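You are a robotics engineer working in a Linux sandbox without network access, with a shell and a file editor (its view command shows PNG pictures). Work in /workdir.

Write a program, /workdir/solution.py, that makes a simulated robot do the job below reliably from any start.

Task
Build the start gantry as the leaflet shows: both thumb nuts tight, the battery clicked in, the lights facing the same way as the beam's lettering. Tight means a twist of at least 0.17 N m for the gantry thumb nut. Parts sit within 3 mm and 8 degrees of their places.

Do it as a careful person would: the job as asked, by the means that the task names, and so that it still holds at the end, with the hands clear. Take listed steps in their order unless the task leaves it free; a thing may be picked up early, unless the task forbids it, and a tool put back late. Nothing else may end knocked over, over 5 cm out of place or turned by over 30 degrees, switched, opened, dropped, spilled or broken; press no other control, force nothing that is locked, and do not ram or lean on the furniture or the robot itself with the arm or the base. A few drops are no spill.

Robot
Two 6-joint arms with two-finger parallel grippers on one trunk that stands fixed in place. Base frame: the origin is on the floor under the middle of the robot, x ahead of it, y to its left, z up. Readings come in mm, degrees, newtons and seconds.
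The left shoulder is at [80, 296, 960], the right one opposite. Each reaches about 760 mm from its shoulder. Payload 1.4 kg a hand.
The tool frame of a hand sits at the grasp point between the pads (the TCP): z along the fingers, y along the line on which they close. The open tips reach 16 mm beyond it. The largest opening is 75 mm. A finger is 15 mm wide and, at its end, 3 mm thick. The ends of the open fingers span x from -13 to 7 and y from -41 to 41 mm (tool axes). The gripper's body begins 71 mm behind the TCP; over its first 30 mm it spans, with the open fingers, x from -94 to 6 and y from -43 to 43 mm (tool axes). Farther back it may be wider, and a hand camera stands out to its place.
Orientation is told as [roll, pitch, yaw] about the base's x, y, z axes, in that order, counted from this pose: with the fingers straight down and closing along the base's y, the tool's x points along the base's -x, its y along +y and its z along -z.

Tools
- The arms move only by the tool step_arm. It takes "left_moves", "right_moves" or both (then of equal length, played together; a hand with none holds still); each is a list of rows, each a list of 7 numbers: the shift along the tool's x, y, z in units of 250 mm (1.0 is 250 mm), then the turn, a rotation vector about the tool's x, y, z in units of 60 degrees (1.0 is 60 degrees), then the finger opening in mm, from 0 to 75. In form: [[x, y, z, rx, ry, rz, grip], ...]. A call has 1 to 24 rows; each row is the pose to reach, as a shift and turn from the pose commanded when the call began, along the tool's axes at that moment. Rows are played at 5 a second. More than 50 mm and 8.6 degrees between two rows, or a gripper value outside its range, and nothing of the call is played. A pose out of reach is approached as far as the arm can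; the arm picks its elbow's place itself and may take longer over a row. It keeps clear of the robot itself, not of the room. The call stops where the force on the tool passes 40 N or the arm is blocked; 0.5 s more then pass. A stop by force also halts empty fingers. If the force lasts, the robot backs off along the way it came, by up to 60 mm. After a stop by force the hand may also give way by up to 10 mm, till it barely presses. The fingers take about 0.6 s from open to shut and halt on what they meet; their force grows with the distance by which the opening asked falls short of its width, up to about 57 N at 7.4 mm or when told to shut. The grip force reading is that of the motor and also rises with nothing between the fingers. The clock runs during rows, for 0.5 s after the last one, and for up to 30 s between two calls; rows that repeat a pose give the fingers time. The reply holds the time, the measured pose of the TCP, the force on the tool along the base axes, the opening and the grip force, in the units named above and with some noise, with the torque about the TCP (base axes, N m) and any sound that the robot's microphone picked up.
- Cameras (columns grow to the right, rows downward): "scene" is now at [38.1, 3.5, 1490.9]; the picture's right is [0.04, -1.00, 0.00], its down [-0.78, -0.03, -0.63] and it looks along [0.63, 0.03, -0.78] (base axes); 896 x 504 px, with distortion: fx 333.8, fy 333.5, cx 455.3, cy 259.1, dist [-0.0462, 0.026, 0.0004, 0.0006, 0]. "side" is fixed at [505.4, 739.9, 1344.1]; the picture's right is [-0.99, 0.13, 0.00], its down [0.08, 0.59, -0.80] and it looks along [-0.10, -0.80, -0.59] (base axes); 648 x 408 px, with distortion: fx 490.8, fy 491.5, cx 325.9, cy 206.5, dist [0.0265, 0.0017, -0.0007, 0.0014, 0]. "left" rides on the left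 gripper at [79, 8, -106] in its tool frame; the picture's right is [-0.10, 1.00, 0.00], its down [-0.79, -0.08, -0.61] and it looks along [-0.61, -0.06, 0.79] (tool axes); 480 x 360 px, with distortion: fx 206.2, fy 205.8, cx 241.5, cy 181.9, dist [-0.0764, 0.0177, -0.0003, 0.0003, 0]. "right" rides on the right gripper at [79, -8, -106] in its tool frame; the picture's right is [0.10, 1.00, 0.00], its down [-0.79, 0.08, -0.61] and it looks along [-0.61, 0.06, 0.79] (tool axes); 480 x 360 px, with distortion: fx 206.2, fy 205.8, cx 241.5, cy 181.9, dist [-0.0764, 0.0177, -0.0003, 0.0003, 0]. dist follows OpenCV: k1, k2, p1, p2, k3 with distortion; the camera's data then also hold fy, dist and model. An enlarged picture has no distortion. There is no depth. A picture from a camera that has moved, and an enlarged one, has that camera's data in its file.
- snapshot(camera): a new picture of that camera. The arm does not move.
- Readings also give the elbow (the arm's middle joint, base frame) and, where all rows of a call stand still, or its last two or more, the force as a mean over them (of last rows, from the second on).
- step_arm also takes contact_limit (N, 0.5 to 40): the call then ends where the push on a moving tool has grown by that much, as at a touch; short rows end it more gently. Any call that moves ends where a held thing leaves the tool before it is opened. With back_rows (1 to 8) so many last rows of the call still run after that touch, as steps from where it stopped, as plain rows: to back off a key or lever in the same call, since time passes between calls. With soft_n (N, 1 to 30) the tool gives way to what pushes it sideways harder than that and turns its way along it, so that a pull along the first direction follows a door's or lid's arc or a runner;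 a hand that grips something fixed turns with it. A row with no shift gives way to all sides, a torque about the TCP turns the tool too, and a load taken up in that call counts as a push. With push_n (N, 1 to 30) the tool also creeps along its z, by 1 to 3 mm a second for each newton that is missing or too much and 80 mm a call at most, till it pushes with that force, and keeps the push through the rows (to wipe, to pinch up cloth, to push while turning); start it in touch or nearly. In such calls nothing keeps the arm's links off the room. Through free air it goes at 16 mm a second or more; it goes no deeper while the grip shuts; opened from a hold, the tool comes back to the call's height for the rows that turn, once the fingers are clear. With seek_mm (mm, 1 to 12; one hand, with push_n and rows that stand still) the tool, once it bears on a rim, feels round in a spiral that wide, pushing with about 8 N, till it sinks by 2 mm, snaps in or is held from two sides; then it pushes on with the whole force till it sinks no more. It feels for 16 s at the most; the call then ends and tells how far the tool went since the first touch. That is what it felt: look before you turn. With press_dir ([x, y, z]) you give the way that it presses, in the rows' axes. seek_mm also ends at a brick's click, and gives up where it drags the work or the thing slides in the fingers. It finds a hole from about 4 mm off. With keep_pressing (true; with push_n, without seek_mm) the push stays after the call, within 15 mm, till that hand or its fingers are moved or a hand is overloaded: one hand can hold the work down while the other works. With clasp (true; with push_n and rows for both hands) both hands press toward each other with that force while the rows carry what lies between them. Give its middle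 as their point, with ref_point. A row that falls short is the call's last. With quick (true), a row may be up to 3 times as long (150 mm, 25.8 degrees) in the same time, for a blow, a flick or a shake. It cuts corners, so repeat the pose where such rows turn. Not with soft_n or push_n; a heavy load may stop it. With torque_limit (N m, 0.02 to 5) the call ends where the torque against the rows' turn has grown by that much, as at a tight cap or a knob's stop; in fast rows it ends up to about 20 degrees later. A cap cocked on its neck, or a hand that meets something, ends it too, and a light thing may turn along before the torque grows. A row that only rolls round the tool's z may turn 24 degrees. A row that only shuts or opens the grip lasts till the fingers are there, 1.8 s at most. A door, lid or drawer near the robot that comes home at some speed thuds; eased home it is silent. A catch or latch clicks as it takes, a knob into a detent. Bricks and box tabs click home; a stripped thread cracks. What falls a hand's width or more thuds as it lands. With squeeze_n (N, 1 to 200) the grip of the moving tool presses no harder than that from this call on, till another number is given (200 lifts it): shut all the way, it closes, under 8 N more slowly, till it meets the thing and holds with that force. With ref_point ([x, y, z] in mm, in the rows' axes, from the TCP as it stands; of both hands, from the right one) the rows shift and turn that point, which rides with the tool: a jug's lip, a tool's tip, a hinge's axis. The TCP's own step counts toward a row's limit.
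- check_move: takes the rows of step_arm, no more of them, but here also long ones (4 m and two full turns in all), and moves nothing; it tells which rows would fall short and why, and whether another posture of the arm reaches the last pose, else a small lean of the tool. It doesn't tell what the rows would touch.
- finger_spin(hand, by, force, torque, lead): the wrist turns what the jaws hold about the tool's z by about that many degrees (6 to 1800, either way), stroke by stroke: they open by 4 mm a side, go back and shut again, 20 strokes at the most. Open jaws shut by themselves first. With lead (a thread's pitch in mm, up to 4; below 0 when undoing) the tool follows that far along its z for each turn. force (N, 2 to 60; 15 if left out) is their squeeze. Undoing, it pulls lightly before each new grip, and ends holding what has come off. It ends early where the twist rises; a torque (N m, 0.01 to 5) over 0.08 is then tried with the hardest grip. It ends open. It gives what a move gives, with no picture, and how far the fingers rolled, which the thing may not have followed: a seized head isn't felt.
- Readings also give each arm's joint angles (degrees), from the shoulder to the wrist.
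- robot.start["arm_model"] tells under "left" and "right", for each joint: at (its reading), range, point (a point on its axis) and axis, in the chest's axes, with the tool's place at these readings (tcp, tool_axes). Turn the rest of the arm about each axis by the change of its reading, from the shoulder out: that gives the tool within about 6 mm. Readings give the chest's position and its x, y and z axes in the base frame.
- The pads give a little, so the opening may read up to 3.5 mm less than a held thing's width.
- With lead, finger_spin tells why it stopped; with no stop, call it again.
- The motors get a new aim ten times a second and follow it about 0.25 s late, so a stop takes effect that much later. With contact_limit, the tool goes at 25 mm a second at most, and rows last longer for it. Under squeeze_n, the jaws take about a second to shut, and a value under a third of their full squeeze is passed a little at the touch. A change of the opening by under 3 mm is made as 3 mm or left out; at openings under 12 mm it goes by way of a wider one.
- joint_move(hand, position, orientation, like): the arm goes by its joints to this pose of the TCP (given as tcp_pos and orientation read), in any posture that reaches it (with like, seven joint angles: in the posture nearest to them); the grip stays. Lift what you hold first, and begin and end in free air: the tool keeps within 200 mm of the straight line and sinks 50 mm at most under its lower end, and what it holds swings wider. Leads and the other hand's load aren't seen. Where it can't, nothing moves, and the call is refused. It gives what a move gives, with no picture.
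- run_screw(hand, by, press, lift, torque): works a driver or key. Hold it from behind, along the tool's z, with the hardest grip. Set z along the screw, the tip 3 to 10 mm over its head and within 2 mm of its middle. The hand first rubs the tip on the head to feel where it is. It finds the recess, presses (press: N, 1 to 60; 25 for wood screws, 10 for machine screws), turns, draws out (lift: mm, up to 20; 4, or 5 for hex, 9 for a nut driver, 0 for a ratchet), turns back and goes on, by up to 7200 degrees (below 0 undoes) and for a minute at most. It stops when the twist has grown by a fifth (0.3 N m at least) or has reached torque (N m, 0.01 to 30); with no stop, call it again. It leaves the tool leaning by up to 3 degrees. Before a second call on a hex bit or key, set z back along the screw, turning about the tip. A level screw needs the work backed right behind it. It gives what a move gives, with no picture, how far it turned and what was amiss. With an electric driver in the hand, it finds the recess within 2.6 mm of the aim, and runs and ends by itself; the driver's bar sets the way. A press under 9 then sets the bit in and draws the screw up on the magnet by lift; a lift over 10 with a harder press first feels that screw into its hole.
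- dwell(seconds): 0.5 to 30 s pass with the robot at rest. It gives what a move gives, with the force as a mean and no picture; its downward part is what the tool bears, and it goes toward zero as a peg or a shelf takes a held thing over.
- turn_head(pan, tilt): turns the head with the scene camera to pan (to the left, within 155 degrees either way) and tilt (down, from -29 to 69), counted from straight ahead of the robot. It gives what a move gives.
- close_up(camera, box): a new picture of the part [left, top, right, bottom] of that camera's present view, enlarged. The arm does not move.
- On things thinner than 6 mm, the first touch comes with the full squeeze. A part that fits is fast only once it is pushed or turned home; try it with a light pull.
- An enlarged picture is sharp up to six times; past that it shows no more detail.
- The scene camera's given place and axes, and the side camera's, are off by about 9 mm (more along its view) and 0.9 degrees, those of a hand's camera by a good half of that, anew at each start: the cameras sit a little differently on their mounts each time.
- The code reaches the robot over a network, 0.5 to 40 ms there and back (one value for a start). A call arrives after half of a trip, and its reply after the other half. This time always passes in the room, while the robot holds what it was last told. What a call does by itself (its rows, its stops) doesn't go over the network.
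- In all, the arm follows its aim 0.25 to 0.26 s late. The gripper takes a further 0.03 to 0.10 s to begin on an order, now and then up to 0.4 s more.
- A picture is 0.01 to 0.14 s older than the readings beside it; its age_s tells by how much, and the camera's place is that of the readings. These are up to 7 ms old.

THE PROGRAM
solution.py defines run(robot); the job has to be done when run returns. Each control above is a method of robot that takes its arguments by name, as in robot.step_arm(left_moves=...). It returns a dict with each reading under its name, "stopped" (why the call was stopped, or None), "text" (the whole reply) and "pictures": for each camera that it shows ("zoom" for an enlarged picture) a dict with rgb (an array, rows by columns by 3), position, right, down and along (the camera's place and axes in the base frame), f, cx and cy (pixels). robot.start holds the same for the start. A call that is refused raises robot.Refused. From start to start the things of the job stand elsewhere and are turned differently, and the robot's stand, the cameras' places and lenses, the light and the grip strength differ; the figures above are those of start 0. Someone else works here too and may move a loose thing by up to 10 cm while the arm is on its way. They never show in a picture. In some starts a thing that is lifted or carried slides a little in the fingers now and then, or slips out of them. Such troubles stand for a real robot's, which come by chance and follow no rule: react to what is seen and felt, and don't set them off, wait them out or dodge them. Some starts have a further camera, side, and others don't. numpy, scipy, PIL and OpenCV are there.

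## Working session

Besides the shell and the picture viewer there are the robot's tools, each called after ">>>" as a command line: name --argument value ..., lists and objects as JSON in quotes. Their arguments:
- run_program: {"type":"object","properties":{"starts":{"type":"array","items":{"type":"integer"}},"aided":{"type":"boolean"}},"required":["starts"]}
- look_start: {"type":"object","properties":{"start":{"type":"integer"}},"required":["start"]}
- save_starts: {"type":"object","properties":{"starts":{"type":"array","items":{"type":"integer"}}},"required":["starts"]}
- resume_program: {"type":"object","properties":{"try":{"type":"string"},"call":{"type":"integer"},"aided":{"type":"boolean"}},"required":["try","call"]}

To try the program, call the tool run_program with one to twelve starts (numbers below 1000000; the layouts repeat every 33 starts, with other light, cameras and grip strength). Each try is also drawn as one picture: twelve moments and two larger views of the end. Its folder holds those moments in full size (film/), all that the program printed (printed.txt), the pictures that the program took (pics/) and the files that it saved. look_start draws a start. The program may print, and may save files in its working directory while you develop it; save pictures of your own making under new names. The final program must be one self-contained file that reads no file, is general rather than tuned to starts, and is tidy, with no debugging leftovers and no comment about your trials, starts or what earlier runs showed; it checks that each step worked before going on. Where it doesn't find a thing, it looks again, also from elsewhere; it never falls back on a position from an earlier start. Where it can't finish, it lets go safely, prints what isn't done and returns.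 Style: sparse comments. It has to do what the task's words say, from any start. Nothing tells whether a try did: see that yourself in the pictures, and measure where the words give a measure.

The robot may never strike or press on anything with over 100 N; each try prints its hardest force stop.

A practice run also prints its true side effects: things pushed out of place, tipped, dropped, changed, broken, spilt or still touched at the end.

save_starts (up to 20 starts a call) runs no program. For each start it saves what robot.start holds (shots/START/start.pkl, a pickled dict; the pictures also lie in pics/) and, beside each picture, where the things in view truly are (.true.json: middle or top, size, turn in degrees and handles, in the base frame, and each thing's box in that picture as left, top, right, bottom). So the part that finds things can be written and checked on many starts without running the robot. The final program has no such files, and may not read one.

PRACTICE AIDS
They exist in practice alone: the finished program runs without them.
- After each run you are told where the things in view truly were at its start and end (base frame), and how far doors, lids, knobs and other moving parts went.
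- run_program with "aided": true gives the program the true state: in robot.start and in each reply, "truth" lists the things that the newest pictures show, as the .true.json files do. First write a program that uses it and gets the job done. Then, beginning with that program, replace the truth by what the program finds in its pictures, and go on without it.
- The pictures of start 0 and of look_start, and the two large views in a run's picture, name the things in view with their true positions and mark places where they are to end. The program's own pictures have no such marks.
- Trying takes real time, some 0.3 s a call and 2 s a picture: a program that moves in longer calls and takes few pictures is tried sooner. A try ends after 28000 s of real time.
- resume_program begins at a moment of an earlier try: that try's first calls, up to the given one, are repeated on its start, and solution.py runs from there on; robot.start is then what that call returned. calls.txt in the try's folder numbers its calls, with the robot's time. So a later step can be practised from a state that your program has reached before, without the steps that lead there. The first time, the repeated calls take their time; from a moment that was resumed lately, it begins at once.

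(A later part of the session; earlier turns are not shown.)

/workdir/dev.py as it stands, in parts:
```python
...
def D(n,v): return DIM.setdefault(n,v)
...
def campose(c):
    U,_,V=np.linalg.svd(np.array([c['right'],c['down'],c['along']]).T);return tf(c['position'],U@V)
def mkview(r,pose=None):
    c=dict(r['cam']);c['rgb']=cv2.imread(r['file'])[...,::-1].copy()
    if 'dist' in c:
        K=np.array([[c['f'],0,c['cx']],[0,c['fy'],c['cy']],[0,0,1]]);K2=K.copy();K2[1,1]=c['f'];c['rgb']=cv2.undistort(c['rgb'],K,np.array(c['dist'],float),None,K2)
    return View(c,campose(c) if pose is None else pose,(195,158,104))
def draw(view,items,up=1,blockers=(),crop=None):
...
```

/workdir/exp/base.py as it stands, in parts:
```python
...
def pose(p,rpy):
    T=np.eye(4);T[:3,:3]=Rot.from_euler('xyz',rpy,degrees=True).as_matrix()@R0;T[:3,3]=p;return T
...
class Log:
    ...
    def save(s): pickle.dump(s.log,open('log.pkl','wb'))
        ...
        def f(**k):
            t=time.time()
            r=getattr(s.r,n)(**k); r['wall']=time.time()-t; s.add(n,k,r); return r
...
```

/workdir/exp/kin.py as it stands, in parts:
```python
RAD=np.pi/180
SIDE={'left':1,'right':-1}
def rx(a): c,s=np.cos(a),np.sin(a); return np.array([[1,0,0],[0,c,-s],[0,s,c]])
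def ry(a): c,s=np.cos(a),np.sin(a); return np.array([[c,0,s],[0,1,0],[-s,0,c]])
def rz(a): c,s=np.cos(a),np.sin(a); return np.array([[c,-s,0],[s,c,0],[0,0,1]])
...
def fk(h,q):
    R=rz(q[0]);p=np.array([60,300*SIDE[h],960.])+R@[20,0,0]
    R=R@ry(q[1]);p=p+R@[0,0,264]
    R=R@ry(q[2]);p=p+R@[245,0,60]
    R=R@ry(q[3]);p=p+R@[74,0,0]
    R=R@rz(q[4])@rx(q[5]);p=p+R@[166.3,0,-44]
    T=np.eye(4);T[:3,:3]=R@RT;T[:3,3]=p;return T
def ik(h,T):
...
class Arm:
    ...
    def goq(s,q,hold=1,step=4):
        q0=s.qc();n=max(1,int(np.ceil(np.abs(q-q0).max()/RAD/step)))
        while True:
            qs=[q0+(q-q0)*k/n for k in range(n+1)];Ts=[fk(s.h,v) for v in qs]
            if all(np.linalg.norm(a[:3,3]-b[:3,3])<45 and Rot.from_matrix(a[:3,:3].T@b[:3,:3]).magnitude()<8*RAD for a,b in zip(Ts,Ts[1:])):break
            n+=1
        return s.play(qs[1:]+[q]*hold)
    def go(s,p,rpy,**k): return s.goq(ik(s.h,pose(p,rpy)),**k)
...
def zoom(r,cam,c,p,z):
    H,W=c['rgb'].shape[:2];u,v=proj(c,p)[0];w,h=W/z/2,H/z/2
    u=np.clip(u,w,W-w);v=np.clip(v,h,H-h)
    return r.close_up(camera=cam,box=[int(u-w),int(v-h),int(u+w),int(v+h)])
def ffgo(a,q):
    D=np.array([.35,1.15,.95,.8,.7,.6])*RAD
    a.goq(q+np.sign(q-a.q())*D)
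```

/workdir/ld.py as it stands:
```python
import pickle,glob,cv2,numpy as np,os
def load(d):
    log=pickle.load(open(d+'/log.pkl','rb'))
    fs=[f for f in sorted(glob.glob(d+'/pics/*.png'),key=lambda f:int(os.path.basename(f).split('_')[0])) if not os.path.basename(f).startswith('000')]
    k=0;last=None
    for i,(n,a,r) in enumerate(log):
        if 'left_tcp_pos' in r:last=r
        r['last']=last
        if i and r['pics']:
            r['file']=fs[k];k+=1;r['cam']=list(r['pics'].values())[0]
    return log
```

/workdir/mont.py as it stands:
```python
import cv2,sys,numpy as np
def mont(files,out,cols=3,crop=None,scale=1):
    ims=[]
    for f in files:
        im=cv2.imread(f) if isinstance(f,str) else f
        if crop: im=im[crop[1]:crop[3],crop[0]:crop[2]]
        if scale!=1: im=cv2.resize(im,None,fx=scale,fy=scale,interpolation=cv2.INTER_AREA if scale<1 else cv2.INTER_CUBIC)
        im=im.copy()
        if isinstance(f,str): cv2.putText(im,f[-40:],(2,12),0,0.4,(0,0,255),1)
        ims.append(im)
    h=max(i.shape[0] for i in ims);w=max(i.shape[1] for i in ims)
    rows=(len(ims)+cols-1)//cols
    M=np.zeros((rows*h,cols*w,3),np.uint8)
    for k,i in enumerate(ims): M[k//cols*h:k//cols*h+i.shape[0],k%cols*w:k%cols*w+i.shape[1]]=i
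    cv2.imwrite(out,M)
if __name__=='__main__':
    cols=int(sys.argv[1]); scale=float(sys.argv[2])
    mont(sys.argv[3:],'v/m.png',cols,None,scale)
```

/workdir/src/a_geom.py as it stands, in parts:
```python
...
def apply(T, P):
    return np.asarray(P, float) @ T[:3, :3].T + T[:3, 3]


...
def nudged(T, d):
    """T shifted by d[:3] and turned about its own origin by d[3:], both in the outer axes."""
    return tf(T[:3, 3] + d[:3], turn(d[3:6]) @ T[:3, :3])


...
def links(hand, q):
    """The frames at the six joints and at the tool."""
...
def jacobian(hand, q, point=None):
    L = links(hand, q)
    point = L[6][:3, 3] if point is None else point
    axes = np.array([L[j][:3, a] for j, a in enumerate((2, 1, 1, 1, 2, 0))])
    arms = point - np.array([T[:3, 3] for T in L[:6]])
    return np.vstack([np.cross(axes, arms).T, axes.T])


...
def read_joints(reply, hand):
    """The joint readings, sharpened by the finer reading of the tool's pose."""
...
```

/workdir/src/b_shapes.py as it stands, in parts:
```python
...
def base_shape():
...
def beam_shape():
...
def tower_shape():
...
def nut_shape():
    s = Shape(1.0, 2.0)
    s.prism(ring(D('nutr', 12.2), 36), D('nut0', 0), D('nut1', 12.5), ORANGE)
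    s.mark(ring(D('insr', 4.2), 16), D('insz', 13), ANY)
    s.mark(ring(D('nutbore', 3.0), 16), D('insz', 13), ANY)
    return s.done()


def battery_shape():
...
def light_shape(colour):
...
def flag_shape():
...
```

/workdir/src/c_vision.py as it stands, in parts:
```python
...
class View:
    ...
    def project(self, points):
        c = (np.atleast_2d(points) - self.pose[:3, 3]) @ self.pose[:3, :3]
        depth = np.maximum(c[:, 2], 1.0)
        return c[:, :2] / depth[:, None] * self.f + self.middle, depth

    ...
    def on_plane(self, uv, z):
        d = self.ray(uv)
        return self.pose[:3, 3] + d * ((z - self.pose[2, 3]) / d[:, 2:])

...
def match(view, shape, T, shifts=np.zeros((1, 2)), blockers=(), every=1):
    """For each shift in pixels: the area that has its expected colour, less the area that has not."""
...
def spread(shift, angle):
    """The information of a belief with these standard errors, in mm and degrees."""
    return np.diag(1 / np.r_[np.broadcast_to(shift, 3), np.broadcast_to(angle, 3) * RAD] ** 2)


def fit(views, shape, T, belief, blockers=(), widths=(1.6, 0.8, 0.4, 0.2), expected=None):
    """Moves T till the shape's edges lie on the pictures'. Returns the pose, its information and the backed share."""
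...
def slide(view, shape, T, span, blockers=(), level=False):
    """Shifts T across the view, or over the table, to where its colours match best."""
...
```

View /workdir/v/m.png

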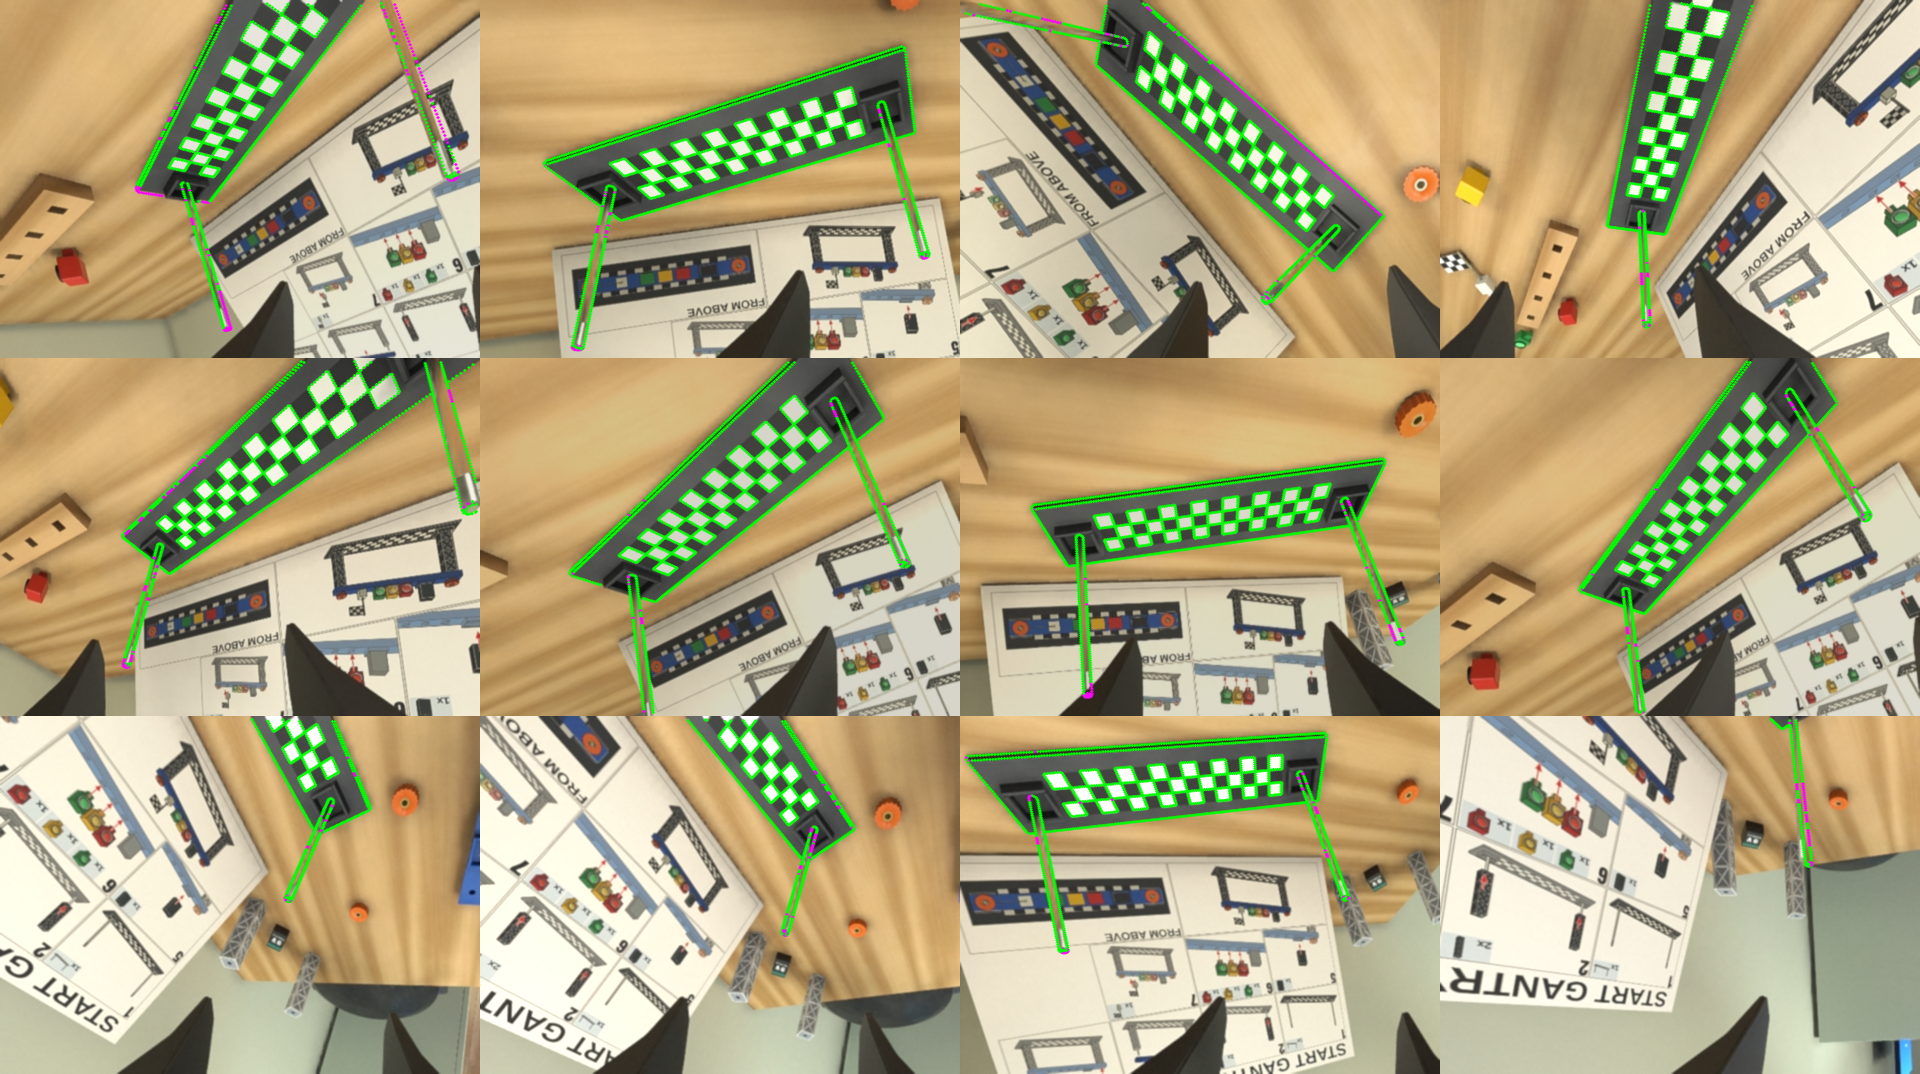

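```bash
cd /workdir; cat > t6.py <<'EOF'
from dev import *
from scipy.optimize import least_squares
data=pickle.load(open('v/basefits.pkl','rb'))
S=[1,1,1,RAD,RAD,RAD]
def grav(h,q):
    L=links(h,q);m=[(L[1],(0,0,132),1.4),(L[2],(125,0,50),1.0),(L[3],(60,0,40),.5),(L[4],(30,0,0),.4),(L[5],(75,0,-8),.75)]
    tau=np.zeros(6)
    for i,(T,c,w) in enumerate(m):
        J=jacobian(h,q,apply(T,c));tau[:i+2]+=-J[2,:i+2]*w*9.81e-3
    return tau
for d,(x,y,yaw) in [('runs/007_start31',(461,50,-76)),('runs/007_start12',(492,30,-85))]:
    log=load(d);T0=tf((x,y,740),rz(yaw*RAD))
    for h in SIDE:
        obs=[]
        for dd,i,T,b in data:
            if dd==d and log[i][1]['camera']==h and b>.75:
                r=log[i][2];C=campose(r['cam']);q=read_joints(r['last'],h);M=inv(fk(h,q))@C
                qc=[l[2]['qc'][-1] for l in log[:i] if 'qc' in l[2]][-1]
                obs.append((q,M,T0@inv(T)@C,grav(h,q),qc-q))
        M=obs[0][1]
        print(d,h,len(obs),'mount scatter',np.std([gap(o[1],M)/S for o in obs],0),M[:3,3])
        for name,sc in [('off',0),('off+comp',1)]:
            def res(p,raw=False):
                out=[]
                for q,M,C,tau,lag in obs:
                    P=fk(h,q+p[:6]*RAD+sc*p[12:18]*tau*RAD)@nudged(M,p[6:12]*S)
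                    out.append(gap(C,P)/S)
                if raw: return np.array(out)
                return np.r_[(np.array(out)/[1,1,1,.2,.2,.2]).ravel(),p[:6]/3,p[6:9]/4,p[9:12]/.6,p[12:18]/[1,.3,.3,1,1,1]]
            s=least_squares(res,np.zeros(18),loss='soft_l1');print('  ',name,s.x,'rms',np.sqrt((res(s.x,True)**2).mean(0)))
        print(np.c_[res(s.x,True),[o[0]/RAD for o in obs],[o[3] for o in obs]]) if h=='left' else 0
EOF
python3 t6.py
```

```text
runs/007_start31 left 7 mount scatter [0.29 0.43 0.19 0.02 0.02 0.02] [  78.34    7.81 -107.14]
   off [-0.29 -1.52  3.33 -4.11 -0.06 -1.04 -5.05 -6.17 -3.77 -0.55 -0.4   0.11  0.    0.    0.    0.    0.    0.  ] rms [2.69 1.98 3.67 0.21 0.52 0.15]
   off+comp [-0.32 -2.63  3.62 -4.54 -0.17 -1.04 -5.24 -5.84 -3.1  -0.7  -0.47  0.11  0.    0.13 -0.05  0.83  0.32  0.03] rms [2.9  2.22 2.71 0.22 0.49 0.15]
[[ -0.49  -0.23   1.06  -0.06   0.08   0.12 -34.58  11.02   7.69  57.57  24.02 -36.88   0.     7.61   5.95   0.56  -0.23  -0.01]
 [ -4.31   0.8   -3.14  -0.02  -1.19   0.16  -6.39  10.28  15.08  52.71 -17.7  -61.62   0.     7.39   5.84   0.53   0.25   0.02]
 [ -6.25   2.11  -5.77  -0.52  -0.38   0.25 -33.78  38.5  -41.49  83.43 -12.41  28.79   0.    10.95   5.55   0.44   0.11   0.01]
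 [  1.01  -4.03   0.02   0.04  -0.02  -0.21 -27.28  15.32  -0.23  51.06 -12.06  -4.27   0.     8.53   6.24   0.85   0.13   0.01]
 [ -0.19  -0.78   0.94   0.13   0.05   0.02 -34.41   3.    16.09  47.39  28.88 -15.5    0.     6.65   6.2    0.82  -0.28  -0.02]
 [ -0.03   0.57  -1.04   0.01  -0.03   0.06 -54.72  33.05 -20.14  75.31  33.4  -69.39   0.    10.35   5.62   0.23  -0.32  -0.01]
 [ -0.06  -3.48   2.28   0.18   0.36  -0.04 -36.1   11.9    0.38  58.08  22.09  -8.98   0.     7.89   6.1    0.72  -0.23  -0.02]]
runs/007_start31 right 5 mount scatter [0.17 0.19 0.14 0.04 0.02 0.03] [  79.39   -7.59 -105.62]
   off [ 1.96 -1.19  2.05 -3.58 -2.17 -2.34  1.5   7.04 -6.85 -0.52 -0.24 -0.27  0.    0.    0.    0.    0.    0.  ] rms [1.45 2.47 3.96 0.41 0.41 0.38]
   off+comp [ 2.14 -1.98  2.68 -2.99 -1.97 -2.2   1.35  5.33 -4.94 -0.16 -0.23 -0.25  0.    0.05 -0.1  -0.43  0.39  0.21] rms [1.43 2.46 4.11 0.43 0.35 0.36]
runs/007_start12 left 5 mount scatter [0.26 0.22 0.1  0.04 0.03 0.03] [  79.05    8.07 -107.04]
   off [-0.98 -3.74  5.35 -7.5  -0.66 -1.22  2.59 -1.13  4.93 -1.47 -1.03  0.02  0.    0.    0.    0.    0.    0.  ] rms [3.69 1.18 3.05 0.24 0.3  0.11]
   off+comp [-1.16 -5.88  5.66 -7.34 -0.63 -1.36  2.17 -0.1   4.73 -1.6  -0.88 -0.03  0.    0.21 -0.03 -0.48  0.58  0.13] rms [3.68 0.84 1.88 0.46 0.15 0.07]
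[[  1.    -0.04  -0.99  -0.01  -0.31   0.02 -35.61  17.82   3.69  33.88 -14.32 -18.49   0.     9.14   6.49   1.12   0.15   0.02]
 [ -1.76   0.37  -0.    -0.21  -0.07   0.14 -52.96  34.41 -24.    75.51  33.32 -67.4    0.    10.57   5.67   0.3   -0.32  -0.01]
 [ -7.9   -1.18  -3.52   0.06   0.01  -0.05 -40.24  35.68 -35.81  73.59  -3.41   8.3    0.    10.89   5.83   0.64   0.03   0.  ]
 [  0.98   0.11   2.01   0.99   0.1   -0.04 -44.88   8.36   9.73  38.5   18.79 -59.     0.     7.77   6.51   1.12  -0.14   0.02]
 [ -0.5    1.4    0.52  -0.12   0.04   0.05 -23.86  18.1   -1.28  49.43 -11.48 -14.6    0.     8.93   6.24   0.85   0.14   0.02]]
runs/007_start12 right 6 mount scatter [0.14 0.13 0.05 0.02 0.05 0.01] [  79.71   -7.88 -105.96]
   off [-0.89  0.92 -1.69  2.94 -1.02 -3.39 -5.56 -1.44  6.34 -0.54 -0.12 -0.01  0.    0.    0.    0.    0.    0.  ] rms [0.9  2.08 2.11 0.26 0.17 0.15]
   off+comp [-0.91  2.52 -2.21  2.97 -0.91 -3.4  -5.69 -1.48  6.05 -0.59 -0.31 -0.01 -0.   -0.18  0.07  0.07  0.44  0.02] rms [0.92 2.26 1.   0.37 0.08 0.14]
```

```bash
cd /workdir; cat > exp/e5.py <<'EOF'
LO=np.array([-100,-80,-84,-85,-85,-115])*RAD;HI=np.array([100,110,78,85,85,115])*RAD
def run(robot):
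    np.set_printoptions(precision=2,suppress=True,linewidth=200)
    r=Log(robot);A={'left':Arm(r,'left'),'right':Arm(r,'right')}
    def park(h):
        q=A[h].q();T=fk(h,q);A[h].go([min(T[0,3],330),T[1,3],1000],[0,-15,0]);A[h].goq(np.array([22*SIDE[h],-25,30,70,0,0])*RAD)
    park('left');park('right')
    r.turn_head(pan=0,tilt=55)
    x=r.snapshot(camera='scene');c=x['pictures']['scene'];th=x['truth']
    def tag(n): r.log[-1][2]['tag']=n
    for t in th:
        if 'leaf' in t['name']: continue
        zoom(r,'scene',c,t['centre'],4 if 'base' in t['name'] or 'beam' in t['name'] else 6);tag(t['name'])
    base=[t for t in th if 'base' in t['name']][0]
    rng=np.random.default_rng(1)
    def sample(h,p,dmax,zmin):
        for k in range(20000):
            T=pose([rng.uniform(250,base['centre'][0]-60),rng.uniform(-150,400)*SIDE[h],rng.uniform(zmin,1000)],[rng.uniform(-35,35),rng.uniform(-55,20),rng.uniform(-110,110)])
            try:q=ik(h,T)
            except ValueError: continue
            if (q<LO).any() or (q>HI).any(): continue
            cam=T[:3,:3]@[79,0,-106]+T[:3,3];d=T[:3,:3].T@(p-cam);dist=np.linalg.norm(d);d/=dist
            al=np.array([-.61,0,.79]);dn=np.array([-.79,0,-.61])
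            if cam[2]<955 or cam[0]<200 or cam[1]<-450 or d@al<.85 or d@dn/(d@al)>-.22 or d@dn/(d@al)<-.55 or dist>dmax+k/60: continue
            return q
    for h in A:
        a=A[h]
        for k in range(24):
            p=np.array(base['centre'])+[-60,0,-60]
            q=sample(h,p,420,945)
            for sg in ([1] if k%6 else [1,-1,np.array([1,-1,1,-1,1,-1]),-np.array([1,-1,1,-1,1,-1])]):
                if k%6==0: a.goq(q-sg*np.array([3,2.5,2.5,3,3,3])*RAD,hold=0)
                ffgo(a,q)
                cc=r.snapshot(camera=h)['pictures'][h];tag('wide')
                zoom(r,h,cc,p+[40,0,0],1.8);tag('kin')
        for t in th:
            p=np.array(t['centre'])
            if 'leaf' in t['name'] or 'base' in t['name'] or (p[1]>0)!=(h=='left'): continue
            for k in range(2):
                q=sample(h,p,240,935)
                if q is None: continue
                ffgo(a,q);cc=r.snapshot(camera=h)['pictures'][h];tag('wide')
                zoom(r,h,cc,p,1.8 if 'beam' in t['name'] else 3.2);tag(t['name'])
        park(h)
    r.save()
EOF
cat exp/base.py exp/kin.py exp/e5.py > solution.py
```

```text
(no output)
```

>>> run_program --starts '[0,21]' --aided true

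```text
start 0: the program ran to its end; ended at 407 s after 351 calls; force stops 0; side effects: none; picture: runs/008_start0/film.png
truly, at the start (base frame, mm): gantry base middle [612.0, 8.0, 820.0], turned 85.0 degrees; gantry beam middle [378.0, 90.0, 751.0], turned 92.0 degrees; truss tower middle [563.0, 257.0, 800.0], turned -83.0 degrees; truss tower middle [511.0, 310.0, 800.0], turned -111.0 degrees; red start light middle [457.0, 49.0, 760.0], turned -46.0 degrees; yellow start light middle [451.0, -163.0, 760.0], turned -83.0 degrees; green start light middle [507.0, -154.0, 760.0], turned -112.0 degrees; chequered flag middle [367.0, -207.0, 784.0], turned 73.0 degrees; gantry thumb nut middle [450.0, 309.0, 746.0], turned -62.0 degrees; gantry thumb nut middle [458.0, 193.0, 746.0], turned -8.0 degrees; block battery middle [730.0, 232.0, 749.0], turned -46.0 degrees
truly, at the end (base frame, mm): gantry base middle [612.0, 8.0, 820.0], turned 85.0 degrees; gantry beam middle [378.0, 90.0, 751.0], turned 92.0 degrees; truss tower middle [563.0, 257.0, 800.0], turned -83.0 degrees; truss tower middle [511.0, 310.0, 800.0], turned -111.0 degrees; red start light middle [457.0, 49.0, 760.0], turned -46.0 degrees; yellow start light middle [451.0, -163.0, 760.0], turned -83.0 degrees; green start light middle [507.0, -154.0, 760.0], turned -112.0 degrees; chequered flag middle [367.0, -207.0, 784.0], turned 73.0 degrees; gantry thumb nut middle [450.0, 309.0, 746.0], turned -62.0 degrees; gantry thumb nut middle [458.0, 193.0, 746.0], turned -8.0 degrees; block battery middle [730.0, 232.0, 749.0], turned -46.0 degrees

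start 21: the program ran to its end; ended at 383 s after 345 calls; force stops 0; side effects: none; picture: runs/008_start21/film.png
truly, at the start (base frame, mm): gantry base middle [612.0, -7.0, 820.0], turned -81.0 degrees; gantry beam middle [417.0, 63.0, 751.0], turned -96.0 degrees; truss tower middle [669.0, 260.0, 800.0], turned -79.0 degrees; truss tower middle [543.0, 310.0, 800.0], turned -78.0 degrees; red start light middle [465.0, -176.0, 760.0], turned 156.0 degrees; yellow start light middle [584.0, -327.0, 752.0], turned 104.0 degrees; green start light middle [491.0, -46.0, 760.0], turned 45.0 degrees; chequered flag middle [416.0, -240.0, 784.0], turned -179.0 degrees; gantry thumb nut middle [506.0, 98.0, 746.0], turned 103.0 degrees; gantry thumb nut middle [389.0, 245.0, 746.0], turned 142.0 degrees; block battery middle [470.0, 298.0, 749.0], turned -127.0 degrees
truly, at the end (base frame, mm): gantry base middle [612.0, -7.0, 820.0], turned -81.0 degrees; gantry beam middle [417.0, 63.0, 751.0], turned -96.0 degrees; truss tower middle [669.0, 260.0, 800.0], turned -79.0 degrees; truss tower middle [543.0, 310.0, 800.0], turned -78.0 degrees; red start light middle [465.0, -176.0, 760.0], turned 156.0 degrees; yellow start light middle [584.0, -327.0, 752.0], turned 104.0 degrees; green start light middle [491.0, -46.0, 760.0], turned 45.0 degrees; chequered flag middle [416.0, -240.0, 784.0], turned -179.0 degrees; gantry thumb nut middle [506.0, 98.0, 746.0], turned 103.0 degrees; gantry thumb nut middle [389.0, 245.0, 746.0], turned 142.0 degrees; block battery middle [470.0, 298.0, 749.0], turned -127.0 degrees
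```

```bash
cd /workdir
cat >> src/c_vision.py <<'EOF'


def resting(shape, R, xy):
    """The pose of a shape that lies on the table, turned by R, with its middle over xy."""
    low = (shape.corners @ R.T)[:, 2].min()
    return tf(np.r_[np.asarray(xy)[:2] - (R @ shape.centre)[:2], TABLE - low], R)


def guesses(view, shape, rests, pixel, span, blockers=(), keep=6):
    """The resting poses round a pixel whose colours match best; `rests` pairs a tilt with the turn that repeats it."""
    found = []
    every = max(1, len(shape.skin) // 700) | 1
    grid = np.array([(i, j, 0) for i in range(-7, 8) for j in range(-7, 8)]) * span / 7
    for R, period in rests:
        height = apply(resting(shape, R, (0, 0)), shape.centre)[2]
        centre = view.on_plane(pixel, height)[0]
        shifts = view.project(centre + grid)[0] - view.project(centre)[0]
        for yaw in np.linspace(0, period * RAD, math.ceil(period / min(15, 330 / shape.reach)), endpoint=False):
            T = resting(shape, rz(yaw) @ R, centre)
            score, _ = match(view, shape, T, shifts, blockers, every)
            found.append((score.max(), tf(grid[score.argmax()]) @ T))
    found.sort(key=lambda f: -f[0])
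    best = []
    for _, T in found:
        if len(best) < keep and all(np.linalg.norm(gap(T, B)[3:]) > 20 * RAD for B in best):
            best.append(T)
    return best
EOF
cat >> dev.py <<'EOF'
def shapes():
    return {'gantry base':base_shape(),'gantry beam':beam_shape(),'truss tower':tower_shape(),'gantry thumb nut':nut_shape(),'block battery':battery_shape(),'red start light':light_shape(RED),'yellow start light':light_shape(YELLOW),'green start light':light_shape(GREEN),'chequered flag':flag_shape()}
def nearest_truth(r,th,name):
    v=campose(r['cam']);c=r['cam'];best=None
    for t in th:
        if t['name']==name:
            d=(t['centre']-v[:3,3])@v[:3,:3];e=np.hypot(d[0]/d[2]*c['f']+c['cx']-(448 if c['position'][2]>1400 else 240),d[1]/d[2]*c['f']+c['cy']-(252 if c['position'][2]>1400 else 180))
            if best is None or e<best[0]: best=(e,t)
    return best[1]
SC=np.array([1,1,1,RAD,RAD,RAD])
EOF
cat > t7.py <<'EOF'
from dev import *
S=shapes();I=np.eye(3);Q=math.pi/2
def rests(n):
    if 'light' in n: return [(R,360) for R in (I,rx(Q),rx(-Q),ry(Q),ry(-Q),rx(2*Q))]
    if 'flag' in n: return [(R,360) for R in (I,rx(Q),rx(-Q))]
    if 'batt' in n: return [(rx(-Q),360)]
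    if 'nut' in n: return [(I,1)]
    if 'tower' in n: return [(I,90)]
    return [(I,180 if 'base' in n else 360)]
out=[];ims=[]
for d in ['runs/008_start0','runs/008_start21']:
    log=load(d);th=[r for n,k,r in log if r.get('truth')and n=='snapshot'][0]['truth']
    for i,(n,k,r) in enumerate(log):
        if r.get('tag') in S:
            t0=time.time();name=r['tag'];s=S[name];v=mkview(r);t=nearest_truth(r,th,name);px=v.project(t['centre'])[0];scene=k['camera']=='scene'
            res=[]
            for T in guesses(v,s,rests(name),px,35 if scene else 45,keep=4):
                T=slide(v,s,T,6,level=True)
                T,H,b=fit([v],s,T,spread(15,1.5 if scene else 4),widths=(3,2,1.6,.8,.4,.2));m,a=match(v,s,T);res.append((m[0]*(1+b),b,m[0]/a,T))
            res.sort(key=lambda x:-x[0]);_,b,m,T=res[0]
            print(d[-2:],i,k['camera'],name[:14],'b%.2f m%.2f'%(b,m),[int(x[0]) for x in res],apply(T,s.centre)-t['centre'],'%.1fs'%(time.time()-t0))
            out.append((d,i,name,T,b,m));up=1 if 'base' in name or 'beam' in name or 'tower' in name else 2
            ims.append(draw(v,[(s,T)],up,crop=(320,300)))
pickle.dump(out,open('v/fits.pkl','wb'))
mont(ims[:30],'v/m.png',6)
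EOF
python3 t7.py
```

```text
t0 7 scene gantry base b0.88 m0.71 [22748, -3503, -3664, -6162] [-16.03 -13.64  -3.63] 0.6s
t0 8 scene gantry beam b0.83 m0.76 [11253, 9577, -2796, -3746] [-15.81 -15.29  -4.9 ] 0.6s
t0 9 scene truss tower b0.80 m0.95 [4761, 4666, 3822] [ -5.49  -8.3  -24.58] 0.2s
t0 10 scene truss tower b0.81 m0.95 [4786, 4573, 4301, 3190] [-20.81 -17.79  -2.58] 0.2s
t0 11 scene red start ligh b0.56 m0.15 [185, 170, 113, 30] [-13.25 -14.94 -10.15] 0.9s
t0 12 scene yellow start l b0.59 m0.52 [662, 528, 464, 393] [ -7.97 -19.29 -13.66] 1.0s
t0 13 scene green start li b0.68 m0.55 [742, 652, 613, 489] [ -5.98 -18.79 -11.62] 0.9s
t0 14 scene chequered flag b0.84 m0.90 [864, 574, 443, 425] [-12.93 -17.33  -4.17] 0.3s
t0 15 scene gantry thumb n b0.77 m0.64 [624] [-24.08 -20.1    3.88] 0.1s
t0 16 scene gantry thumb n b0.79 m0.66 [647] [-22.12 -17.98   4.13] 0.1s
t0 17 scene block battery b0.80 m0.39 [711, 346, 218, 56] [-20.4  -16.31  -5.86] 0.3s
t0 150 left gantry beam b0.68 m0.81 [7308, 7296, -336, -583] [-3.65 55.42 -5.92] 0.5s
t0 153 left gantry beam b0.74 m0.77 [9547, 8472, -1405, -1873] [  6.89 -13.8   -2.26] 0.5s
t0 156 left truss tower b0.80 m0.59 [1477, 1475, 1463, 1461] [12.29  3.75 -3.71] 0.2s
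t0 159 left truss tower b0.62 m0.85 [4426, 4294, 4287, 4286] [-28.47  54.56  -8.95] 0.2s
t0 163 left truss tower b0.58 m0.92 [3917, 3879, 3726, 3055] [ 12.5  -14.58 -15.19] 0.2s
t0 166 left truss tower b0.54 m0.80 [2776, 2455, 2334, 2308] [ 31.6  -16.82 -39.95] 0.2s
t0 169 left red start ligh b0.84 m-0.35 [-345, -345, -480, -530] [ 8.95 -4.78 -7.57] 0.4s
t0 172 left red start ligh b0.74 m0.17 [206, 156, 7, -6] [ -1.49 -17.12  -5.29] 0.9s
t0 175 left gantry thumb n b0.83 m0.67 [568] [-7.45  0.5   4.66] 0.0s
t0 178 left gantry thumb n b0.54 m0.29 [226] [  2.94 -13.53 -32.01] 0.0s
t0 182 left gantry thumb n b0.75 m0.29 [250] [ 9.1  -3.77  4.92] 0.0s
t0 185 left gantry thumb n b0.73 m0.26 [222] [ 4.72 -7.76  0.16] 0.0s
t0 188 left block battery b0.81 m0.57 [1159, 1156, 1155, 685] [11.34 -8.9  -2.74] 0.3s
t0 191 left block battery b0.75 m0.63 [1190, 1088, 1083, 520] [  7.51  -3.67 -17.91] 0.3s
t0 329 right yellow start l b0.79 m0.86 [1175, 849, 788, 757] [ 7.98 -6.98 -7.26] 0.9s
t0 333 right yellow start l b0.69 m0.74 [930, 875, 855, 732] [ 2.76 11.35 -6.2 ] 0.9s
t0 337 right green start li b0.57 m0.71 [701, 696, 624, 205] [12.97  1.82  0.13] 0.9s
t0 341 right green start li b0.69 m0.53 [633, 501, 442, 366] [ -5.17  17.8  -11.46] 0.9s
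t0 345 right chequered flag b0.26 m0.59 [503, 471, 443, 363] [-19.1  -26.06 -31.38] 0.3s
t0 349 right chequered flag b0.22 m0.43 [353, 309, 240, 217] [-18.89 -11.25 -35.47] 0.4s
21 7 scene gantry base b0.87 m0.69 [21780, -4522, -5319, -5641] [ -9.46 -12.98  -8.  ] 0.6s
21 8 scene gantry beam b0.78 m0.73 [10238, 8353, -2710, -4038] [ -7.7  -12.48 -10.38] 0.6s
21 9 scene truss tower b0.77 m0.96 [4996, 4794, 4682, 4117] [ 29.71  -0.31 -50.93] 0.2s
21 10 scene truss tower b0.72 m0.95 [4850, 4680, 3579] [ 29.68   7.62 -60.05] 0.2s
21 11 scene red start ligh b0.53 m0.16 [188, 100, -34, -40] [ -8.67 -13.28   1.17] 0.9s
21 12 scene yellow start l b0.67 m0.73 [1189, 1186, 1126, 1058] [  6.78 -20.43 -13.78] 1.0s
21 13 scene green start li b0.29 m0.37 [423, 395, 384, 314] [  3.71 -10.84 -17.05] 1.0s
21 14 scene chequered flag b0.20 m0.61 [509, 498, 486, 425] [ 13.24  11.11 -25.2 ] 0.3s
21 15 scene gantry thumb n b0.78 m0.59 [573] [-22.82 -15.66  14.  ] 0.1s
21 16 scene gantry thumb n b0.79 m0.66 [648] [-12.41 -15.77   1.26] 0.1s
21 17 scene block battery b0.73 m0.53 [1021, 989, 310, 62] [ -1.36 -10.37 -20.4 ] 0.3s
21 148 left gantry beam b0.81 m0.86 [11817, 10225, -1705, -1942] [ 2.26 13.82 -9.39] 0.5s
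21 151 left gantry beam b0.64 m0.91 [8092, 7464, -718, -849] [ 0.28  6.11 -6.28] 0.5s
21 154 left truss tower b0.31 m0.96 [3977, 3688, 3466, 3024] [ 34.45 -43.23   0.35] 0.2s
21 157 left truss tower b0.37 m0.95 [4533, 4418, 4418, 3706] [ 26.26 -38.22  -4.62] 0.2s
21 160 left truss tower b0.48 m0.97 [2407, 2292, 2279, 1857] [ 14.03   8.02 -52.88] 0.2s
21 164 left truss tower b0.84 m0.88 [2820, 2814, 2803, 1279] [ -1.68   1.77 -14.48] 0.2s
21 167 left gantry thumb n b0.74 m0.63 [583] [ 0.24 17.35 -0.1 ] 0.0s
21 170 left gantry thumb n b0.75 m0.36 [314] [-3.19  7.24  0.65] 0.0s
21 173 left gantry thumb n b0.77 m0.26 [243] [-2.06 -7.74 -3.01] 0.0s
21 177 left gantry thumb n b0.74 m0.38 [353] [-10.94 -11.57  -9.84] 0.0s
21 180 left block battery b0.73 m0.65 [894, 841, 839, 137] [  4.77  -1.28 -38.92] 0.2s
21 183 left block battery b0.76 m0.56 [828, 818, 340, 331] [ -1.55  -0.87 -17.95] 0.3s
21 320 right red start ligh b0.35 m0.20 [166, 108, 101, 101] [-0.58 -0.15  7.1 ] 0.9s
21 324 right red start ligh b0.48 m0.56 [531, 437, 320, 216] [ 8.2  -4.98 -4.43] 0.9s
21 327 right yellow start l b0.80 m0.83 [1400, 1175, 1083, 856] [ 9.62 -3.62 -4.03] 1.0s
21 331 right yellow start l b0.82 m0.92 [1387, 1035, 978, 874] [ 2.14 -0.55 -2.85] 0.9s
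21 334 right green start li b0.77 m0.58 [749, 699, 563, 540] [ 1.62  8.87 -4.03] 0.9s
21 337 right green start li b0.62 m0.05 [45, -19, -107, -186] [9.76 4.   9.78] 0.7s
21 340 right chequered flag b0.13 m0.76 [472, 432, 415, 369] [  2.08  18.55 -29.56] 0.3s
21 343 right chequered flag b0.27 m0.70 [544, 530, 504, 426] [ 27.98  24.48 -23.29] 0.3s
```

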